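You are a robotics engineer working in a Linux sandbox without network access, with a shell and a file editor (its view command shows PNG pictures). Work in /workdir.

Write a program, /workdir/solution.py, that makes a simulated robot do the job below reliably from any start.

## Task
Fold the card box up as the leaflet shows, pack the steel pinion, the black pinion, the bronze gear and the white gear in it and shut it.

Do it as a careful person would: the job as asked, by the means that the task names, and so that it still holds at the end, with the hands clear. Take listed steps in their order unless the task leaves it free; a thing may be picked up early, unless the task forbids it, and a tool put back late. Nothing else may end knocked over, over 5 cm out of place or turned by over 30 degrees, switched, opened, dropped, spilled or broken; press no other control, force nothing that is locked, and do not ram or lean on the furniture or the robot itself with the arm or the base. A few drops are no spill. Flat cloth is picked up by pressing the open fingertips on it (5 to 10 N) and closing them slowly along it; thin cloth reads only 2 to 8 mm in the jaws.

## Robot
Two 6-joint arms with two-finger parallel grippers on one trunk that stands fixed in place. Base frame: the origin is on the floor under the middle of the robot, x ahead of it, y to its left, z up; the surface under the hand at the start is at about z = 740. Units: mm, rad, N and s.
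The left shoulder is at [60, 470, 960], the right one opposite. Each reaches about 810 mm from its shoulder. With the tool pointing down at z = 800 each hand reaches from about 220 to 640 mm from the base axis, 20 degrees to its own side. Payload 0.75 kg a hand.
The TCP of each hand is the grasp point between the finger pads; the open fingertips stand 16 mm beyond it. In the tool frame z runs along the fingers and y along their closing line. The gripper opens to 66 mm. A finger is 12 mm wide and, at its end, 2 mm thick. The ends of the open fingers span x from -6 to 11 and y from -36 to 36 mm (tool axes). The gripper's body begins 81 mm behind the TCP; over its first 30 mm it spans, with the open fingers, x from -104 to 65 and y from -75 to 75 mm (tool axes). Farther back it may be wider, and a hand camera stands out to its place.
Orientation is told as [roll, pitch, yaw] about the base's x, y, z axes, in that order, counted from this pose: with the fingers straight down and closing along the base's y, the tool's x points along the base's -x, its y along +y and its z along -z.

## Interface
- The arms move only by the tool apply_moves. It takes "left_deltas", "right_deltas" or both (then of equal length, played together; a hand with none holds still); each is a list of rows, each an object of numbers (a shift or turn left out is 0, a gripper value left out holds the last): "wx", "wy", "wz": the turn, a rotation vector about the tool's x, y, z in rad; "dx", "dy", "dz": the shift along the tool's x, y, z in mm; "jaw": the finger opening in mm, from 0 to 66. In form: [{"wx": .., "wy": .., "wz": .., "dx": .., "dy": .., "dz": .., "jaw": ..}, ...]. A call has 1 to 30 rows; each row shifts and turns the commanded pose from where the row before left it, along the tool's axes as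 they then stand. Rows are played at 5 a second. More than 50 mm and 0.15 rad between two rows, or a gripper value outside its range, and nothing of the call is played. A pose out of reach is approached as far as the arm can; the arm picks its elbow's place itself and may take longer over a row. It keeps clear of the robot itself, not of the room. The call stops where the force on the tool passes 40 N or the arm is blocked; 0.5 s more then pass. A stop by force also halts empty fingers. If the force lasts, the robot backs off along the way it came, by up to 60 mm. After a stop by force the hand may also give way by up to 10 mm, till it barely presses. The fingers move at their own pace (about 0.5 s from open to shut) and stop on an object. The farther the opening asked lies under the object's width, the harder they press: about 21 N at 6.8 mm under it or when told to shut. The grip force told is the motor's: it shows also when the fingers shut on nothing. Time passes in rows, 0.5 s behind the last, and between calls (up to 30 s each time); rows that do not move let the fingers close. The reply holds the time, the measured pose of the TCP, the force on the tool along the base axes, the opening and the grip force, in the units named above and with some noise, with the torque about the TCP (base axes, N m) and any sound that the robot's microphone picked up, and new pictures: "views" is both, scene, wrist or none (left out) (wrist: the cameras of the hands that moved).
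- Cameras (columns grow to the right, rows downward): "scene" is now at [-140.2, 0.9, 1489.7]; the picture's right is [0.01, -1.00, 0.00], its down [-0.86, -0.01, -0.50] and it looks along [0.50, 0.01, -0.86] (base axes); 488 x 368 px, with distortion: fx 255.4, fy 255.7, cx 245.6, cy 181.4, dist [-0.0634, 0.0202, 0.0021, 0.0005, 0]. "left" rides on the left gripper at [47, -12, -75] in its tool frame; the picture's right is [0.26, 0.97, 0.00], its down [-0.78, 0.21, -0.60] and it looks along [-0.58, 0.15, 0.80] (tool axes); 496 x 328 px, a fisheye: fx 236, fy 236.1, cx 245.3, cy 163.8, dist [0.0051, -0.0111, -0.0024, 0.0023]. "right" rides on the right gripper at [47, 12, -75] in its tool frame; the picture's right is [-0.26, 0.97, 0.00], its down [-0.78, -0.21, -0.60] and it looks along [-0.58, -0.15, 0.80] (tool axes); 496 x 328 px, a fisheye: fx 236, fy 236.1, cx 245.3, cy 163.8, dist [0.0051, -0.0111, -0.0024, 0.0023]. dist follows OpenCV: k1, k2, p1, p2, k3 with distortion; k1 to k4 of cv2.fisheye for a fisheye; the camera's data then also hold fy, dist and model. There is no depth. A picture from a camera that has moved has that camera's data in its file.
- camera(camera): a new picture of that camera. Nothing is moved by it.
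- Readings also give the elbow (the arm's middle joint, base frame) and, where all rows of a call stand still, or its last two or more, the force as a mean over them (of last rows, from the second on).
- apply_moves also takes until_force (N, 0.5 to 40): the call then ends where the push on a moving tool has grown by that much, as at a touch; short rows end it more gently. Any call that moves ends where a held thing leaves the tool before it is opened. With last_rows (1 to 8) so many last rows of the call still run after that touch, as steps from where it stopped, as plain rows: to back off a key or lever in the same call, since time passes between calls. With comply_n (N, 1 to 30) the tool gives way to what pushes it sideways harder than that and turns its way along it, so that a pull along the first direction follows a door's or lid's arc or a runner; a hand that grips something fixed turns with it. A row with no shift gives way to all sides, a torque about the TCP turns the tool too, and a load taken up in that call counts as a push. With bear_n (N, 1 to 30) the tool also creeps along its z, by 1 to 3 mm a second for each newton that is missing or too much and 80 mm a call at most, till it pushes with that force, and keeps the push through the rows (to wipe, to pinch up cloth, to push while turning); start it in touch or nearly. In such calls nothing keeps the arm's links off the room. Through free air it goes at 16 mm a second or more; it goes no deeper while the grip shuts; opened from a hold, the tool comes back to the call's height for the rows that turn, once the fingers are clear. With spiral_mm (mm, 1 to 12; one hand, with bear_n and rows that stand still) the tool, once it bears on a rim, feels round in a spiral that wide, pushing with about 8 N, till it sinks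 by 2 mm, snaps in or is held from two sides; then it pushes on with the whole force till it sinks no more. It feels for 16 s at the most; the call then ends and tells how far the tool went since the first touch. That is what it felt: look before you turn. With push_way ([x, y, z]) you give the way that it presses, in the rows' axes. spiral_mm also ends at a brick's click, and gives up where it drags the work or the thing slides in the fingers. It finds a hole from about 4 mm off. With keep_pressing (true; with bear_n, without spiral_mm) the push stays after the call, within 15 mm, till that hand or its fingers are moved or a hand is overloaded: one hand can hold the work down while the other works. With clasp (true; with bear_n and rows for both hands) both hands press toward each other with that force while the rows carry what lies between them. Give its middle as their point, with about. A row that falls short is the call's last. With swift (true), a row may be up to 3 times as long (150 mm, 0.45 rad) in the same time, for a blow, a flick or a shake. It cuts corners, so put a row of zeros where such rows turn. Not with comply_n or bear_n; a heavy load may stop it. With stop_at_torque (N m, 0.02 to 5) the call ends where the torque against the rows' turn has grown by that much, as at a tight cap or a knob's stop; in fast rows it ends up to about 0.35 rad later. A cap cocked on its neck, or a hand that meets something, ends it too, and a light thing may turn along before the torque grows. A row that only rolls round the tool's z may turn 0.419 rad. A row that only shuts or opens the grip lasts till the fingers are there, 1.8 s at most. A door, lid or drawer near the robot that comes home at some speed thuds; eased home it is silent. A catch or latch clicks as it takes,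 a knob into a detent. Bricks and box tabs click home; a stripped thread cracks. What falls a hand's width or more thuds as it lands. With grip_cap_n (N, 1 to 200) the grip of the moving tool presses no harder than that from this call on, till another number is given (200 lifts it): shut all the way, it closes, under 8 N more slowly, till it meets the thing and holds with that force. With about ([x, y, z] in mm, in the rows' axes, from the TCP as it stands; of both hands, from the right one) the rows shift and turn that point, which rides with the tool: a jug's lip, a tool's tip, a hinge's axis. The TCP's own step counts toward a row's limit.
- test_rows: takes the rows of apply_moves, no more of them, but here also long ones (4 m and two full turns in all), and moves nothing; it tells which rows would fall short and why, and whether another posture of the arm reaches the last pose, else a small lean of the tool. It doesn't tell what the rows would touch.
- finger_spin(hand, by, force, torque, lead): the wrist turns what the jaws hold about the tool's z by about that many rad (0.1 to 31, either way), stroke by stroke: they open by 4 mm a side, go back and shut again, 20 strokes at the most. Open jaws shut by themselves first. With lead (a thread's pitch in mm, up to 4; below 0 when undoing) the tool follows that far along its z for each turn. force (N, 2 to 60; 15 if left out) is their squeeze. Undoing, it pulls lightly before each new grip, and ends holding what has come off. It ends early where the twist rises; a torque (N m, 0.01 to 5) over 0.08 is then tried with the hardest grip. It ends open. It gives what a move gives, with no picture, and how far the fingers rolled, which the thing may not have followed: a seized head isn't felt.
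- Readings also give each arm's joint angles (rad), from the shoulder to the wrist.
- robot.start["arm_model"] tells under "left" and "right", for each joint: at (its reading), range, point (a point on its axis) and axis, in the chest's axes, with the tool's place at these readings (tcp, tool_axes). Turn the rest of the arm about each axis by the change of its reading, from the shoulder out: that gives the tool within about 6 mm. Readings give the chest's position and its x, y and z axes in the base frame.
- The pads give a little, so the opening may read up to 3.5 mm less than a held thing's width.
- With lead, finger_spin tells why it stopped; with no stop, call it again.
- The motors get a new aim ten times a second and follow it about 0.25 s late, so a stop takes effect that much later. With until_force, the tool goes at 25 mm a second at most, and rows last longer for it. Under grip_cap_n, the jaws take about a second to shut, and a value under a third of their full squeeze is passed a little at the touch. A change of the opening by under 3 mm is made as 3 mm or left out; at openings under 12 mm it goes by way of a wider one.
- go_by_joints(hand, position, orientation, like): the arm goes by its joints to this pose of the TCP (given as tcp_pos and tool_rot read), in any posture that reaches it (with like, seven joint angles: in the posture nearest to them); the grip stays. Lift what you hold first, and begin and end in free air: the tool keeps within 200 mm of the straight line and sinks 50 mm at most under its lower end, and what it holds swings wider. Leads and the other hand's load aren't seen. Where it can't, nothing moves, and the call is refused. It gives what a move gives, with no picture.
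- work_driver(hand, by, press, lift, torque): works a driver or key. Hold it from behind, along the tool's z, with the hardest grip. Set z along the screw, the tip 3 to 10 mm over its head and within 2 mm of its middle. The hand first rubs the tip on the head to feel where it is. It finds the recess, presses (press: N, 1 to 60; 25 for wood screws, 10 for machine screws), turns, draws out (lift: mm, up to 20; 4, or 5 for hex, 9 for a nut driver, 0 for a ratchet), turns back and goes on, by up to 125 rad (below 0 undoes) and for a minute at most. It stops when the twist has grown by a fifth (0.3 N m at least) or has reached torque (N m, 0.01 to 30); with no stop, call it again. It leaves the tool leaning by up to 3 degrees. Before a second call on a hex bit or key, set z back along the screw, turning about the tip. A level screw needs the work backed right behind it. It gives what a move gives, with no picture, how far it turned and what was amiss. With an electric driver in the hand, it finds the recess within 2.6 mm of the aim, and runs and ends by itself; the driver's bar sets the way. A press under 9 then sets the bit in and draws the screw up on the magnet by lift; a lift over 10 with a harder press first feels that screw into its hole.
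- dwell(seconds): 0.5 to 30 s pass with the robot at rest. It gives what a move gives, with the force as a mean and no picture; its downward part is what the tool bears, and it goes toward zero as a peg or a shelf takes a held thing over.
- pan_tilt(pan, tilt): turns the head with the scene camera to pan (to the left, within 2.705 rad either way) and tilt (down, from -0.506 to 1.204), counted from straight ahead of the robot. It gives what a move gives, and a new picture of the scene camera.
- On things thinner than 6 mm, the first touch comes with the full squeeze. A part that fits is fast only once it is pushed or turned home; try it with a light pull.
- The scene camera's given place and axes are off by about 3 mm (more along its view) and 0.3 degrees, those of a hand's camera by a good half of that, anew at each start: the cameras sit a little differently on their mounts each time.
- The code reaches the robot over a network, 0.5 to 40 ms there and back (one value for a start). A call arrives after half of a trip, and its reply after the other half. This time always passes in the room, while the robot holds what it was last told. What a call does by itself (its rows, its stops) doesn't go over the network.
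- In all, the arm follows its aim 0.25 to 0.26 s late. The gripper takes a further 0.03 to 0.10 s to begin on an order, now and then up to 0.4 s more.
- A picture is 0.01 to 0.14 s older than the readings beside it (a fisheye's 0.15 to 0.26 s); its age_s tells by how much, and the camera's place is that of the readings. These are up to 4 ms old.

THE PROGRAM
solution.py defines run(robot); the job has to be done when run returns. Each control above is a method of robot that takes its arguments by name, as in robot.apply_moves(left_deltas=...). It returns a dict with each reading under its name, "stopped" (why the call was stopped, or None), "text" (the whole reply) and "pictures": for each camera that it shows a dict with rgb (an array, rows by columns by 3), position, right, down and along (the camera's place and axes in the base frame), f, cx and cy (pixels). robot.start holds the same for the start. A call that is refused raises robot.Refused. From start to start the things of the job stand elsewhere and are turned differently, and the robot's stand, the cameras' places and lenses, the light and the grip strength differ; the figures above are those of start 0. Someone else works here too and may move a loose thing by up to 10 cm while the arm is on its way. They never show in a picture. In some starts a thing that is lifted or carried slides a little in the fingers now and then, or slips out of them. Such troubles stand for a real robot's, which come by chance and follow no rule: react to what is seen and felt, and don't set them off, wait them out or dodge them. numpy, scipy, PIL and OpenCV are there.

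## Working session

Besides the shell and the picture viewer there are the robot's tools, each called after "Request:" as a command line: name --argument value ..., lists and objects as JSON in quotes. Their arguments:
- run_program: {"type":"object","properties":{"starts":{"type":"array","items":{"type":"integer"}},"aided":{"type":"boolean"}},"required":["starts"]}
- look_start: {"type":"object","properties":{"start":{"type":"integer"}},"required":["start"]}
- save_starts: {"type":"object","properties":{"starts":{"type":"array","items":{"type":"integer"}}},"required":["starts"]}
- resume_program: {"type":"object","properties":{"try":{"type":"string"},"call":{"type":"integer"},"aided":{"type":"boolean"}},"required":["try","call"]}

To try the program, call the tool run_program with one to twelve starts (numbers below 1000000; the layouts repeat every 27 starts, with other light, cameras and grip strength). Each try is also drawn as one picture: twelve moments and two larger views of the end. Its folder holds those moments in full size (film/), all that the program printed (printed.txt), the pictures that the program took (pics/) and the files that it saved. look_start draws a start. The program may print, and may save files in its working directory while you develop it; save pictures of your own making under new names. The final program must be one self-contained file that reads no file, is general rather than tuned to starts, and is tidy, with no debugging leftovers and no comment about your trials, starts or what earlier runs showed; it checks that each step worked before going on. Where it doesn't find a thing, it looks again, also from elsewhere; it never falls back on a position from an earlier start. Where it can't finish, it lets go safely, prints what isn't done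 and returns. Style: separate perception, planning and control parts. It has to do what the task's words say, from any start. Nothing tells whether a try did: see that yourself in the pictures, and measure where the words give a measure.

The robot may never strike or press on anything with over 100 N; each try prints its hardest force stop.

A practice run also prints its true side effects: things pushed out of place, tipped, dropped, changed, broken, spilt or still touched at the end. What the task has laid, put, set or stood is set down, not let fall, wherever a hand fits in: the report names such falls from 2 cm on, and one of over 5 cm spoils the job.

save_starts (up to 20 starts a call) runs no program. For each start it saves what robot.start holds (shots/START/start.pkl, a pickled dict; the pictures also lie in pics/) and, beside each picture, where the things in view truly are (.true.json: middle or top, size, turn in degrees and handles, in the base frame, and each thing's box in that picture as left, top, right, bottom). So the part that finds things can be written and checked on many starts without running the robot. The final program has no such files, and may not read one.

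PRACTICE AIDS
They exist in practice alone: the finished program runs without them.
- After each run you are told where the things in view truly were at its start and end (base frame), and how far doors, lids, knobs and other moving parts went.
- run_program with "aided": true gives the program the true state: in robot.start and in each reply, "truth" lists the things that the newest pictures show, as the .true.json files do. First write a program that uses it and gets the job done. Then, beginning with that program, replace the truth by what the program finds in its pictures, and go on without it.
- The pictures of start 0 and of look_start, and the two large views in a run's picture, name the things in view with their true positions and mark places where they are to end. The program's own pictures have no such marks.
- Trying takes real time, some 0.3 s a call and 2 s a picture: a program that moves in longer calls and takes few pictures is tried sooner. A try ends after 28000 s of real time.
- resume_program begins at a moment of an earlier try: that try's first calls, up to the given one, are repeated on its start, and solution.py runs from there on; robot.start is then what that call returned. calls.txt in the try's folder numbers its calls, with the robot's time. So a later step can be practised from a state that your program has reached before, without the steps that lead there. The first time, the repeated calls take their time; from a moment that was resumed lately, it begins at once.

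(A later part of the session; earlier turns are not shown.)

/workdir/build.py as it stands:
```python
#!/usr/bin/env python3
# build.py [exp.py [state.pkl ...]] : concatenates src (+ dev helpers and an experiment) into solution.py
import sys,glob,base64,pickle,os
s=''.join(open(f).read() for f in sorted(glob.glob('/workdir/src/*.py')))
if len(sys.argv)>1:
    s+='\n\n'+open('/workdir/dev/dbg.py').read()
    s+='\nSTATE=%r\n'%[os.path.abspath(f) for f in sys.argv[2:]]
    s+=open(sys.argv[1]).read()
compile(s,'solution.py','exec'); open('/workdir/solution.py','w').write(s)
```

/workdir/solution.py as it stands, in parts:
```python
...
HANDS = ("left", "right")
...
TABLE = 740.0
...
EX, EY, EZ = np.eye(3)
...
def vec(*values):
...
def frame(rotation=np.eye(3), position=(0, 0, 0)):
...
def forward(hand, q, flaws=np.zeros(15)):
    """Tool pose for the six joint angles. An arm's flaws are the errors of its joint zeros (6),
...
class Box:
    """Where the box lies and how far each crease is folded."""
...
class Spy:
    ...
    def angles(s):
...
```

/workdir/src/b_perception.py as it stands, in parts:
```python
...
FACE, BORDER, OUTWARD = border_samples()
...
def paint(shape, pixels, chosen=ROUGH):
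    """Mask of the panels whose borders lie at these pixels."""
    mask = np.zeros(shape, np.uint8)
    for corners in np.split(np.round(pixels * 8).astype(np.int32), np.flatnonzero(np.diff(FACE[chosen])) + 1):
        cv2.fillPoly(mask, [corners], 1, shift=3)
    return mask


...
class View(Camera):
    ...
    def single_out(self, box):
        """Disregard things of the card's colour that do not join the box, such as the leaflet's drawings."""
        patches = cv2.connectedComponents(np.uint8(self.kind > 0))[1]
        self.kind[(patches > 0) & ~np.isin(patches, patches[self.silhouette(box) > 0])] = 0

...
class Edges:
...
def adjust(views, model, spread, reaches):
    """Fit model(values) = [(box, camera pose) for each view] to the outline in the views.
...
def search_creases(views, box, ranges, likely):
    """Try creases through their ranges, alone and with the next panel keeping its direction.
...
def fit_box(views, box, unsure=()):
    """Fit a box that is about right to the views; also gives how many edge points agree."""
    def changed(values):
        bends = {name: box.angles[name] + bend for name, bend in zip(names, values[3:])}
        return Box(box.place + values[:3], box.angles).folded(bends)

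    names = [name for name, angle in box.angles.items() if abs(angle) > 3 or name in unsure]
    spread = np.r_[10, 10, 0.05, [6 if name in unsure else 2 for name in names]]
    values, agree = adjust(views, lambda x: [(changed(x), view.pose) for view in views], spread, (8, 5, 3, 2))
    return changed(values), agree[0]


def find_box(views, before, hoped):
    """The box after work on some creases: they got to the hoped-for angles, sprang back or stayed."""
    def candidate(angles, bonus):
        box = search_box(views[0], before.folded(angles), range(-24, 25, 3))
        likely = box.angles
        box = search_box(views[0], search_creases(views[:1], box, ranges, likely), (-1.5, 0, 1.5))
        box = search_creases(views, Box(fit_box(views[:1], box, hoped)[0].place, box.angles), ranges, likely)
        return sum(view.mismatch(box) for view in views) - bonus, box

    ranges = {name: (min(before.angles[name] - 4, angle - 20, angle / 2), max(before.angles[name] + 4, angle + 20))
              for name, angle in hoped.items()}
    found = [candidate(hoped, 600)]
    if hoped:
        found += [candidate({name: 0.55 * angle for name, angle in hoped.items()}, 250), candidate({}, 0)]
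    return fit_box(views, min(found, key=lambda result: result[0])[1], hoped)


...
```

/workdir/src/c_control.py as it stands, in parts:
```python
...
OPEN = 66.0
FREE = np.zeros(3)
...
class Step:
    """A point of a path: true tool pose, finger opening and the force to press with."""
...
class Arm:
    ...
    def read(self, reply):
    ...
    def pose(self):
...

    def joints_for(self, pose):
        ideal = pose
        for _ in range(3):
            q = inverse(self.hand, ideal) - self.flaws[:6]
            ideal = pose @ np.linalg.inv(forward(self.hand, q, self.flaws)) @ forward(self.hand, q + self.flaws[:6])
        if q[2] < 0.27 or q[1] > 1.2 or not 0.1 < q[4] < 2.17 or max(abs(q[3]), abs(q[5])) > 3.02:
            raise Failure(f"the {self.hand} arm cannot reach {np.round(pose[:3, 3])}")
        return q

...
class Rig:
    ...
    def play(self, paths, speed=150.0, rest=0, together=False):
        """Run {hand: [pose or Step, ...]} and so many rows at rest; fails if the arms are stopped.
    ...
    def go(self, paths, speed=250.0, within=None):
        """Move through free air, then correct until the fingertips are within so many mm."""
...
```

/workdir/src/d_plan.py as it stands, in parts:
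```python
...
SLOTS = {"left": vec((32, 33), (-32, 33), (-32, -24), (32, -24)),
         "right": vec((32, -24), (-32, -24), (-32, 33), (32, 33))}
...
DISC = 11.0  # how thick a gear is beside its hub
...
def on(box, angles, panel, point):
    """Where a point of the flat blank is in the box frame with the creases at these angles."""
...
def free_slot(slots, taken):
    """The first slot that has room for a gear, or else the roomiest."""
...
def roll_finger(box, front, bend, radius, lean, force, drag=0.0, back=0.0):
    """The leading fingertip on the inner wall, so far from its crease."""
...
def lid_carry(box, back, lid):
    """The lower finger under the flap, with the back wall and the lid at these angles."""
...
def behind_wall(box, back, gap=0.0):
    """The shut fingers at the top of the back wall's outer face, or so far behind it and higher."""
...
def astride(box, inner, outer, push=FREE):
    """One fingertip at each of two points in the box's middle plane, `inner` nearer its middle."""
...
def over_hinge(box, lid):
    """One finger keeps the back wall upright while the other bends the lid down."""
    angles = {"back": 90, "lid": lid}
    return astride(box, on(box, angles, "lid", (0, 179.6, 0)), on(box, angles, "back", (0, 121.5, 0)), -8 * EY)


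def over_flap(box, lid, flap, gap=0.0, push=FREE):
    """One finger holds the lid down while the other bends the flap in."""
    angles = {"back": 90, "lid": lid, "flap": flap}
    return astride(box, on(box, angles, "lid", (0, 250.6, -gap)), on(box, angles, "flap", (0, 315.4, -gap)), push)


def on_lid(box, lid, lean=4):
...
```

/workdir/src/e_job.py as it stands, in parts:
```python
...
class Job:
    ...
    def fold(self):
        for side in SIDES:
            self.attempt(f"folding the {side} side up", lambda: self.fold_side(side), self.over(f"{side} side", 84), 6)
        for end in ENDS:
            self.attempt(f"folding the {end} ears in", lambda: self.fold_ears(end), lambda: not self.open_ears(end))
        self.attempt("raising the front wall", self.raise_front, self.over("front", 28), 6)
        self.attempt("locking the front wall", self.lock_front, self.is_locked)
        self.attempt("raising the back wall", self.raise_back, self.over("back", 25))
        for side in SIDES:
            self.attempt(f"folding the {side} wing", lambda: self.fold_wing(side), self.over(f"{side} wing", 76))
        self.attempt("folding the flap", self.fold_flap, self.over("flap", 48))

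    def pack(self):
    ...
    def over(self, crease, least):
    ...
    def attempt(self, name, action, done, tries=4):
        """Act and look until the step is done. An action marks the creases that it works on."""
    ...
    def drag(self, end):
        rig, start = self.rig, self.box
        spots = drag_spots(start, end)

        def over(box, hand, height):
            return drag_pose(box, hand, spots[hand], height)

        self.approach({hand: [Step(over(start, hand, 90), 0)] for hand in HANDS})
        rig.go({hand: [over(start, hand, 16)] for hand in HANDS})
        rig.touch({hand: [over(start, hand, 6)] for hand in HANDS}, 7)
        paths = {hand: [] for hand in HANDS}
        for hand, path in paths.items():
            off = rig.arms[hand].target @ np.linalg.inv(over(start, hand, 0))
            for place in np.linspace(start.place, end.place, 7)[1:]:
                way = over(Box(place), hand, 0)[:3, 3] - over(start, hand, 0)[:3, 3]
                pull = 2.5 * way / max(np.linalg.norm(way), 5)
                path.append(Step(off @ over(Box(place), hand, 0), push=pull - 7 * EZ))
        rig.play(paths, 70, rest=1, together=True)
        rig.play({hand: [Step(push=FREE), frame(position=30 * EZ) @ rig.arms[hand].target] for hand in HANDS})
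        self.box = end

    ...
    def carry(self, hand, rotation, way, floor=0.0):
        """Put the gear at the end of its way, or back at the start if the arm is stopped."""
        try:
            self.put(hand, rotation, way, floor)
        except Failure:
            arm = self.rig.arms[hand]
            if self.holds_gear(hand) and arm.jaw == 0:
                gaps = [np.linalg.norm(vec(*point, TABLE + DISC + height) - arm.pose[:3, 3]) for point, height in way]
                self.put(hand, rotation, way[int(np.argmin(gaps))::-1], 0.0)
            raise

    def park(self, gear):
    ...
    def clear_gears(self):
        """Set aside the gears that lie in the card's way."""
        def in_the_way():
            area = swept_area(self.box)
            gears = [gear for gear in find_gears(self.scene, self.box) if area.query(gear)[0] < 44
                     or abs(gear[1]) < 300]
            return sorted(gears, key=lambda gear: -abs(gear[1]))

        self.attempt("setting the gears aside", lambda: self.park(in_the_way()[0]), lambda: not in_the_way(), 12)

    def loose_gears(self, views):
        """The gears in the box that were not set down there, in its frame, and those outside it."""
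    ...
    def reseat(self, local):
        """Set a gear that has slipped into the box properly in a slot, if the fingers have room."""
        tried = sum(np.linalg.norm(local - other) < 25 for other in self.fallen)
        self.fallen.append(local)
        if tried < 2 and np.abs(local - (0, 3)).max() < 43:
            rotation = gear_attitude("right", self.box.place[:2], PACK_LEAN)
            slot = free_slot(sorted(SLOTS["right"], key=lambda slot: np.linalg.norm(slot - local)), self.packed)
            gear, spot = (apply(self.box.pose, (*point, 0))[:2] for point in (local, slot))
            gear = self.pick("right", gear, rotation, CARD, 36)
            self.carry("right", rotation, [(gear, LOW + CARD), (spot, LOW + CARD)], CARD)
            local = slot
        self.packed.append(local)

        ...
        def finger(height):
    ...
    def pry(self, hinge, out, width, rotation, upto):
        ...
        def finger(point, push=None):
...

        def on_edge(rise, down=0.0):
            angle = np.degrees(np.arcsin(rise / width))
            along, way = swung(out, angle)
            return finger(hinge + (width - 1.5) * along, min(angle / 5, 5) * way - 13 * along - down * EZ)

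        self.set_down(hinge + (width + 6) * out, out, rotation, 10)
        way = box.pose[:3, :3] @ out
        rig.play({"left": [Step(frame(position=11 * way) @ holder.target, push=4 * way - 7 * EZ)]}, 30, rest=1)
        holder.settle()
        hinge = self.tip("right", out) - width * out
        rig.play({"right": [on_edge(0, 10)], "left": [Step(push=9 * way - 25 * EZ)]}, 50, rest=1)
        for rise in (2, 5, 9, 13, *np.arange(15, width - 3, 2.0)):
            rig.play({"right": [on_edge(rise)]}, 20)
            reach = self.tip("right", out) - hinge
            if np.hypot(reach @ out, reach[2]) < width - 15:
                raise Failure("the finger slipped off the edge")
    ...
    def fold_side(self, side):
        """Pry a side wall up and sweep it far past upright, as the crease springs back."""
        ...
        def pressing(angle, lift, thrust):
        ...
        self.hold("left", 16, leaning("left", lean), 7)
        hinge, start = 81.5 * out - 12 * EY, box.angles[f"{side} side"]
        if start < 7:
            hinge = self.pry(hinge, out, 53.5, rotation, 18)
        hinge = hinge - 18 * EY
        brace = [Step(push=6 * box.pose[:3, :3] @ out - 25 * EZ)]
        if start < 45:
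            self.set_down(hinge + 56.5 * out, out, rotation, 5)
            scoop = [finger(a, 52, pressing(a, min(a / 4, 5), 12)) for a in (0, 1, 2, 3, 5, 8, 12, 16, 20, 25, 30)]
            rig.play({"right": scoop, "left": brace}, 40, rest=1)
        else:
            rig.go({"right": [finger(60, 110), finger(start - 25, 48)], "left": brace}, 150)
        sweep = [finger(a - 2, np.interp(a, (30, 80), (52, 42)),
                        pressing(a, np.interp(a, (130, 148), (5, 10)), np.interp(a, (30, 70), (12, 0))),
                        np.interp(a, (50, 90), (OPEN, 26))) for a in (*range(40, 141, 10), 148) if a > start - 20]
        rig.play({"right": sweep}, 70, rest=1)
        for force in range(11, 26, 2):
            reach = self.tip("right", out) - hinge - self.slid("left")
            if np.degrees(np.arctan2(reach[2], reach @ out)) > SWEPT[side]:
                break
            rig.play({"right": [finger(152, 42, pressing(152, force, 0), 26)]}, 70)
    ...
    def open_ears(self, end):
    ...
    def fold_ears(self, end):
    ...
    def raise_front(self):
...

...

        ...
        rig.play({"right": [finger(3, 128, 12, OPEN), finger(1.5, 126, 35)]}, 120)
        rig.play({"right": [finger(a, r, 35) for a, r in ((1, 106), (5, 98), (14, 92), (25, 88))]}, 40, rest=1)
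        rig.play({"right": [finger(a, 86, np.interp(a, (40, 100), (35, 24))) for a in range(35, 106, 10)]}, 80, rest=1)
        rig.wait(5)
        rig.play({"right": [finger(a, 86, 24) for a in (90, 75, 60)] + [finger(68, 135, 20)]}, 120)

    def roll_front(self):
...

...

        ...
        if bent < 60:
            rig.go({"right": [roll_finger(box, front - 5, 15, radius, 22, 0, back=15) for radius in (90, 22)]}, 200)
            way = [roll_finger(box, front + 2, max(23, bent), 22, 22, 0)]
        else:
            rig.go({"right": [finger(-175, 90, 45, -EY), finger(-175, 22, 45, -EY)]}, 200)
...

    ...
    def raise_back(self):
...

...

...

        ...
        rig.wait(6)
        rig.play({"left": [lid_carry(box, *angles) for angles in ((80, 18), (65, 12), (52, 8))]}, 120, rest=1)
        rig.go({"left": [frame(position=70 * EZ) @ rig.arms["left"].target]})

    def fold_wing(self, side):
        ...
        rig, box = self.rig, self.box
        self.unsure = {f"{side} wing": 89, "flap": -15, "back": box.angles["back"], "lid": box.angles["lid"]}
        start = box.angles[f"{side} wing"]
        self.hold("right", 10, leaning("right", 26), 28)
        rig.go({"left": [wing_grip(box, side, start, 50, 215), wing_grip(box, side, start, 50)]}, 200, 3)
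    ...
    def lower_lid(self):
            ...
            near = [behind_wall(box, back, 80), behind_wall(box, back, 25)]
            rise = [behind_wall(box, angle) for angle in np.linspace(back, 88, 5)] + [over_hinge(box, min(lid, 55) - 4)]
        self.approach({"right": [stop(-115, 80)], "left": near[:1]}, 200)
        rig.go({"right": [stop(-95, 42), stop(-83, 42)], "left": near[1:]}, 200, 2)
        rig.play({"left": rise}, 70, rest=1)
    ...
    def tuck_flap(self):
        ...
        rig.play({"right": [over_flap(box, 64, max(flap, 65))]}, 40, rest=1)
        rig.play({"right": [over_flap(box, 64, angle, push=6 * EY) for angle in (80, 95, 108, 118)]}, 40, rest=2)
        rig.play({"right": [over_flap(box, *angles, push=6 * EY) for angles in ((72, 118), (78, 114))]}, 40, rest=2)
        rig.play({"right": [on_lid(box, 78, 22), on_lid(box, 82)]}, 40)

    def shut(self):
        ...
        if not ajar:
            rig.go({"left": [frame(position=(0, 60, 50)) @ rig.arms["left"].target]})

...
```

```bash
cd /workdir && cat > tmp/tidy.py <<'EOF'
import re
def sub(f,pairs):
    s=open(f).read()
    for a,b in pairs:
        assert s.count(a)==1,(f,a,s.count(a))
        s=s.replace(a,b)
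    open(f,'w').write(s)
sub('src/b_perception.py',[
("""    for corners in np.split(np.round(pixels * 8).astype(np.int32), np.flatnonzero(np.diff(FACE[chosen])) + 1):
""","""    starts = np.flatnonzero(np.diff(FACE[chosen])) + 1
    for corners in np.split(np.round(pixels * 8).astype(np.int32), starts):
"""),
('''"""Disregard things of the card's colour that do not join the box, such as the leaflet's drawings."""''',
 '''"""Disregard what has the card's colour but does not join the box, such as the leaflet."""'''),
("""    values, agree = adjust(views, lambda x: [(changed(x), view.pose) for view in views], spread, (8, 5, 3, 2))
""","""    values, agree = adjust(views, lambda x: [(changed(x), view.pose) for view in views],
                           spread, (8, 5, 3, 2))
"""),
("""        box = search_creases(views, Box(fit_box(views[:1], box, hoped)[0].place, box.angles), ranges, likely)
""","""        place = fit_box(views[:1], box, hoped)[0].place
        box = search_creases(views, Box(place, box.angles), ranges, likely)
"""),
("""    ranges = {name: (min(before.angles[name] - 4, angle - 20, angle / 2), max(before.angles[name] + 4, angle + 20))
              for name, angle in hoped.items()}
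""","""    ranges = {name: (min(before.angles[name] - 4, angle - 20, angle / 2),
                     max(before.angles[name] + 4, angle + 20)) for name, angle in hoped.items()}
"""),
])
sub('src/c_control.py',[
("""            ideal = pose @ np.linalg.inv(forward(self.hand, q, self.flaws)) @ forward(self.hand, q + self.flaws[:6])
""","""            reached = forward(self.hand, q, self.flaws)
            ideal = pose @ np.linalg.inv(reached) @ forward(self.hand, q + self.flaws[:6])
"""),
])
sub('src/d_plan.py',[
("""    return astride(box, on(box, angles, "lid", (0, 179.6, 0)), on(box, angles, "back", (0, 121.5, 0)), -8 * EY)
""","""    return astride(box, on(box, angles, "lid", (0, 179.6, 0)),
                   on(box, angles, "back", (0, 121.5, 0)), -8 * EY)
"""),
("""    return astride(box, on(box, angles, "lid", (0, 250.6, -gap)), on(box, angles, "flap", (0, 315.4, -gap)), push)
""","""    return astride(box, on(box, angles, "lid", (0, 250.6, -gap)),
                   on(box, angles, "flap", (0, 315.4, -gap)), push)
"""),
])
sub('src/e_job.py',[
("""            self.attempt(f"folding the {side} side up", lambda: self.fold_side(side), self.over(f"{side} side", 84), 6)
""","""            self.attempt(f"folding the {side} side up", lambda: self.fold_side(side),
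                         self.over(f"{side} side", 84), 6)
"""),
("""            self.attempt(f"folding the {end} ears in", lambda: self.fold_ears(end), lambda: not self.open_ears(end))
""","""            self.attempt(f"folding the {end} ears in", lambda: self.fold_ears(end),
                         lambda: not self.open_ears(end))
"""),
("""            self.attempt(f"folding the {side} wing", lambda: self.fold_wing(side), self.over(f"{side} wing", 76))
""","""            self.attempt(f"folding the {side} wing", lambda: self.fold_wing(side),
                         self.over(f"{side} wing", 76))
"""),
("""        rig.play({hand: [Step(push=FREE), frame(position=30 * EZ) @ rig.arms[hand].target] for hand in HANDS})
""","""        rig.play({hand: [Step(push=FREE), rig.arms[hand].moved(30 * EZ)] for hand in HANDS})
"""),
("""                gaps = [np.linalg.norm(vec(*point, TABLE + DISC + height) - arm.pose[:3, 3]) for point, height in way]
""","""                gaps = [np.linalg.norm(vec(*point, TABLE + DISC + height) - arm.pose[:3, 3])
                        for point, height in way]
"""),
("""        self.attempt("setting the gears aside", lambda: self.park(in_the_way()[0]), lambda: not in_the_way(), 12)
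""","""        self.attempt("setting the gears aside", lambda: self.park(in_the_way()[0]),
                     lambda: not in_the_way(), 12)
"""),
("""            slot = free_slot(sorted(SLOTS["right"], key=lambda slot: np.linalg.norm(slot - local)), self.packed)
""","""            nearest = sorted(SLOTS["right"], key=lambda slot: np.linalg.norm(slot - local))
            slot = free_slot(nearest, self.packed)
"""),
("""Step(frame(position=11 * way) @ holder.target, push""","""Step(holder.moved(11 * way), push"""),
("""            scoop = [finger(a, 52, pressing(a, min(a / 4, 5), 12)) for a in (0, 1, 2, 3, 5, 8, 12, 16, 20, 25, 30)]
""","""            scoop = [finger(a, 52, pressing(a, min(a / 4, 5), 12))
                     for a in (0, 1, 2, 3, 5, 8, 12, 16, 20, 25, 30)]
"""),
("""                        np.interp(a, (50, 90), (OPEN, 26))) for a in (*range(40, 141, 10), 148) if a > start - 20]
""","""                        np.interp(a, (50, 90), (OPEN, 26)))
                 for a in (*range(40, 141, 10), 148) if a > start - 20]
"""),
("""        rig.play({"right": [finger(a, r, 35) for a, r in ((1, 106), (5, 98), (14, 92), (25, 88))]}, 40, rest=1)
        rig.play({"right": [finger(a, 86, np.interp(a, (40, 100), (35, 24))) for a in range(35, 106, 10)]}, 80, rest=1)
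""","""        scoop = [finger(a, radius, 35) for a, radius in ((1, 106), (5, 98), (14, 92), (25, 88))]
        rig.play({"right": scoop}, 40, rest=1)
        sweep = [finger(a, 86, np.interp(a, (40, 100), (35, 24))) for a in range(35, 106, 10)]
        rig.play({"right": sweep}, 80, rest=1)
"""),
("""            rig.go({"right": [roll_finger(box, front - 5, 15, radius, 22, 0, back=15) for radius in (90, 22)]}, 200)
""","""            rig.go({"right": [roll_finger(box, front - 5, 15, radius, 22, 0, back=15)
                              for radius in (90, 22)]}, 200)
"""),
("""        rig.play({"left": [lid_carry(box, *angles) for angles in ((80, 18), (65, 12), (52, 8))]}, 120, rest=1)
        rig.go({"left": [frame(position=70 * EZ) @ rig.arms["left"].target]})
""","""        way = [lid_carry(box, back, lid) for back, lid in ((80, 18), (65, 12), (52, 8))]
        rig.play({"left": way}, 120, rest=1)
        rig.go({"left": [rig.arms["left"].moved(70 * EZ)]})
"""),
("""        self.unsure = {f"{side} wing": 89, "flap": -15, "back": box.angles["back"], "lid": box.angles["lid"]}
""","""        self.unsure = {f"{side} wing": 89, "flap": -15,
                       "back": box.angles["back"], "lid": box.angles["lid"]}
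"""),
("""            rise = [behind_wall(box, angle) for angle in np.linspace(back, 88, 5)] + [over_hinge(box, min(lid, 55) - 4)]
""","""            rise = [behind_wall(box, angle) for angle in np.linspace(back, 88, 5)]
            rise.append(over_hinge(box, min(lid, 55) - 4))
"""),
("""        rig.play({"right": [over_flap(box, 64, angle, push=6 * EY) for angle in (80, 95, 108, 118)]}, 40, rest=2)
        rig.play({"right": [over_flap(box, *angles, push=6 * EY) for angles in ((72, 118), (78, 114))]}, 40, rest=2)
""","""        for stage in (((64, 80), (64, 95), (64, 108), (64, 118)), ((72, 118), (78, 114))):
            rig.play({"right": [over_flap(box, *angles, push=6 * EY) for angles in stage]}, 40, rest=2)
"""),
("""[frame(position=(0, 60, 50)) @ rig.arms["left"].target]""","""[rig.arms["left"].moved((0, 60, 50))]"""),
])
sub('src/c_control.py',[
("""    def joints_for(self, pose):
""","""    def moved(self, shift):
        return frame(position=shift) @ self.target

    def joints_for(self, pose):
""")])
EOF
python dev/dry.py > tmp/dry_before.txt 2>&1; python tmp/tidy.py && python dev/dry.py > tmp/dry_after.txt 2>&1; diff <(sed -E 's/:[0-9]+//g' tmp/dry_before.txt) <(sed -E 's/:[0-9]+//g' tmp/dry_after.txt) && echo same; awk 'length>108 {print FILENAME":"FNR": "$0}' src/*.py; tail -3 tmp/dry_after.txt; ./build.py; tail -15 solution.py; wc solution.py
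```

```text
same
   shut:1704<close:1108  | lB:Lid=0 lB:Fl=0 lB:fW=1 lt:Lid=1
   let_go:1237<close:1108  | rt:Lid=0
t 937 calls 374
            self.tuck_flap()
        rig.play({"right": [on_lid(self.box, 90.5 if ajar else 90)]}, 40, rest=2)
        rig.wait(6)
        if not ajar:
            rig.go({"left": [rig.arms["left"].moved((0, 60, 50))]})


def run(robot):
    job = Job(robot)
    try:
        job.do()
        print("The box is folded, packed and shut.")
    except (Failure, Hopeless, robot.Refused) as problem:
        print(f"Not done: {job.doing} and all that follows it ({problem}).")
        job.give_up()
 1714  9981 79606 solution.py
```

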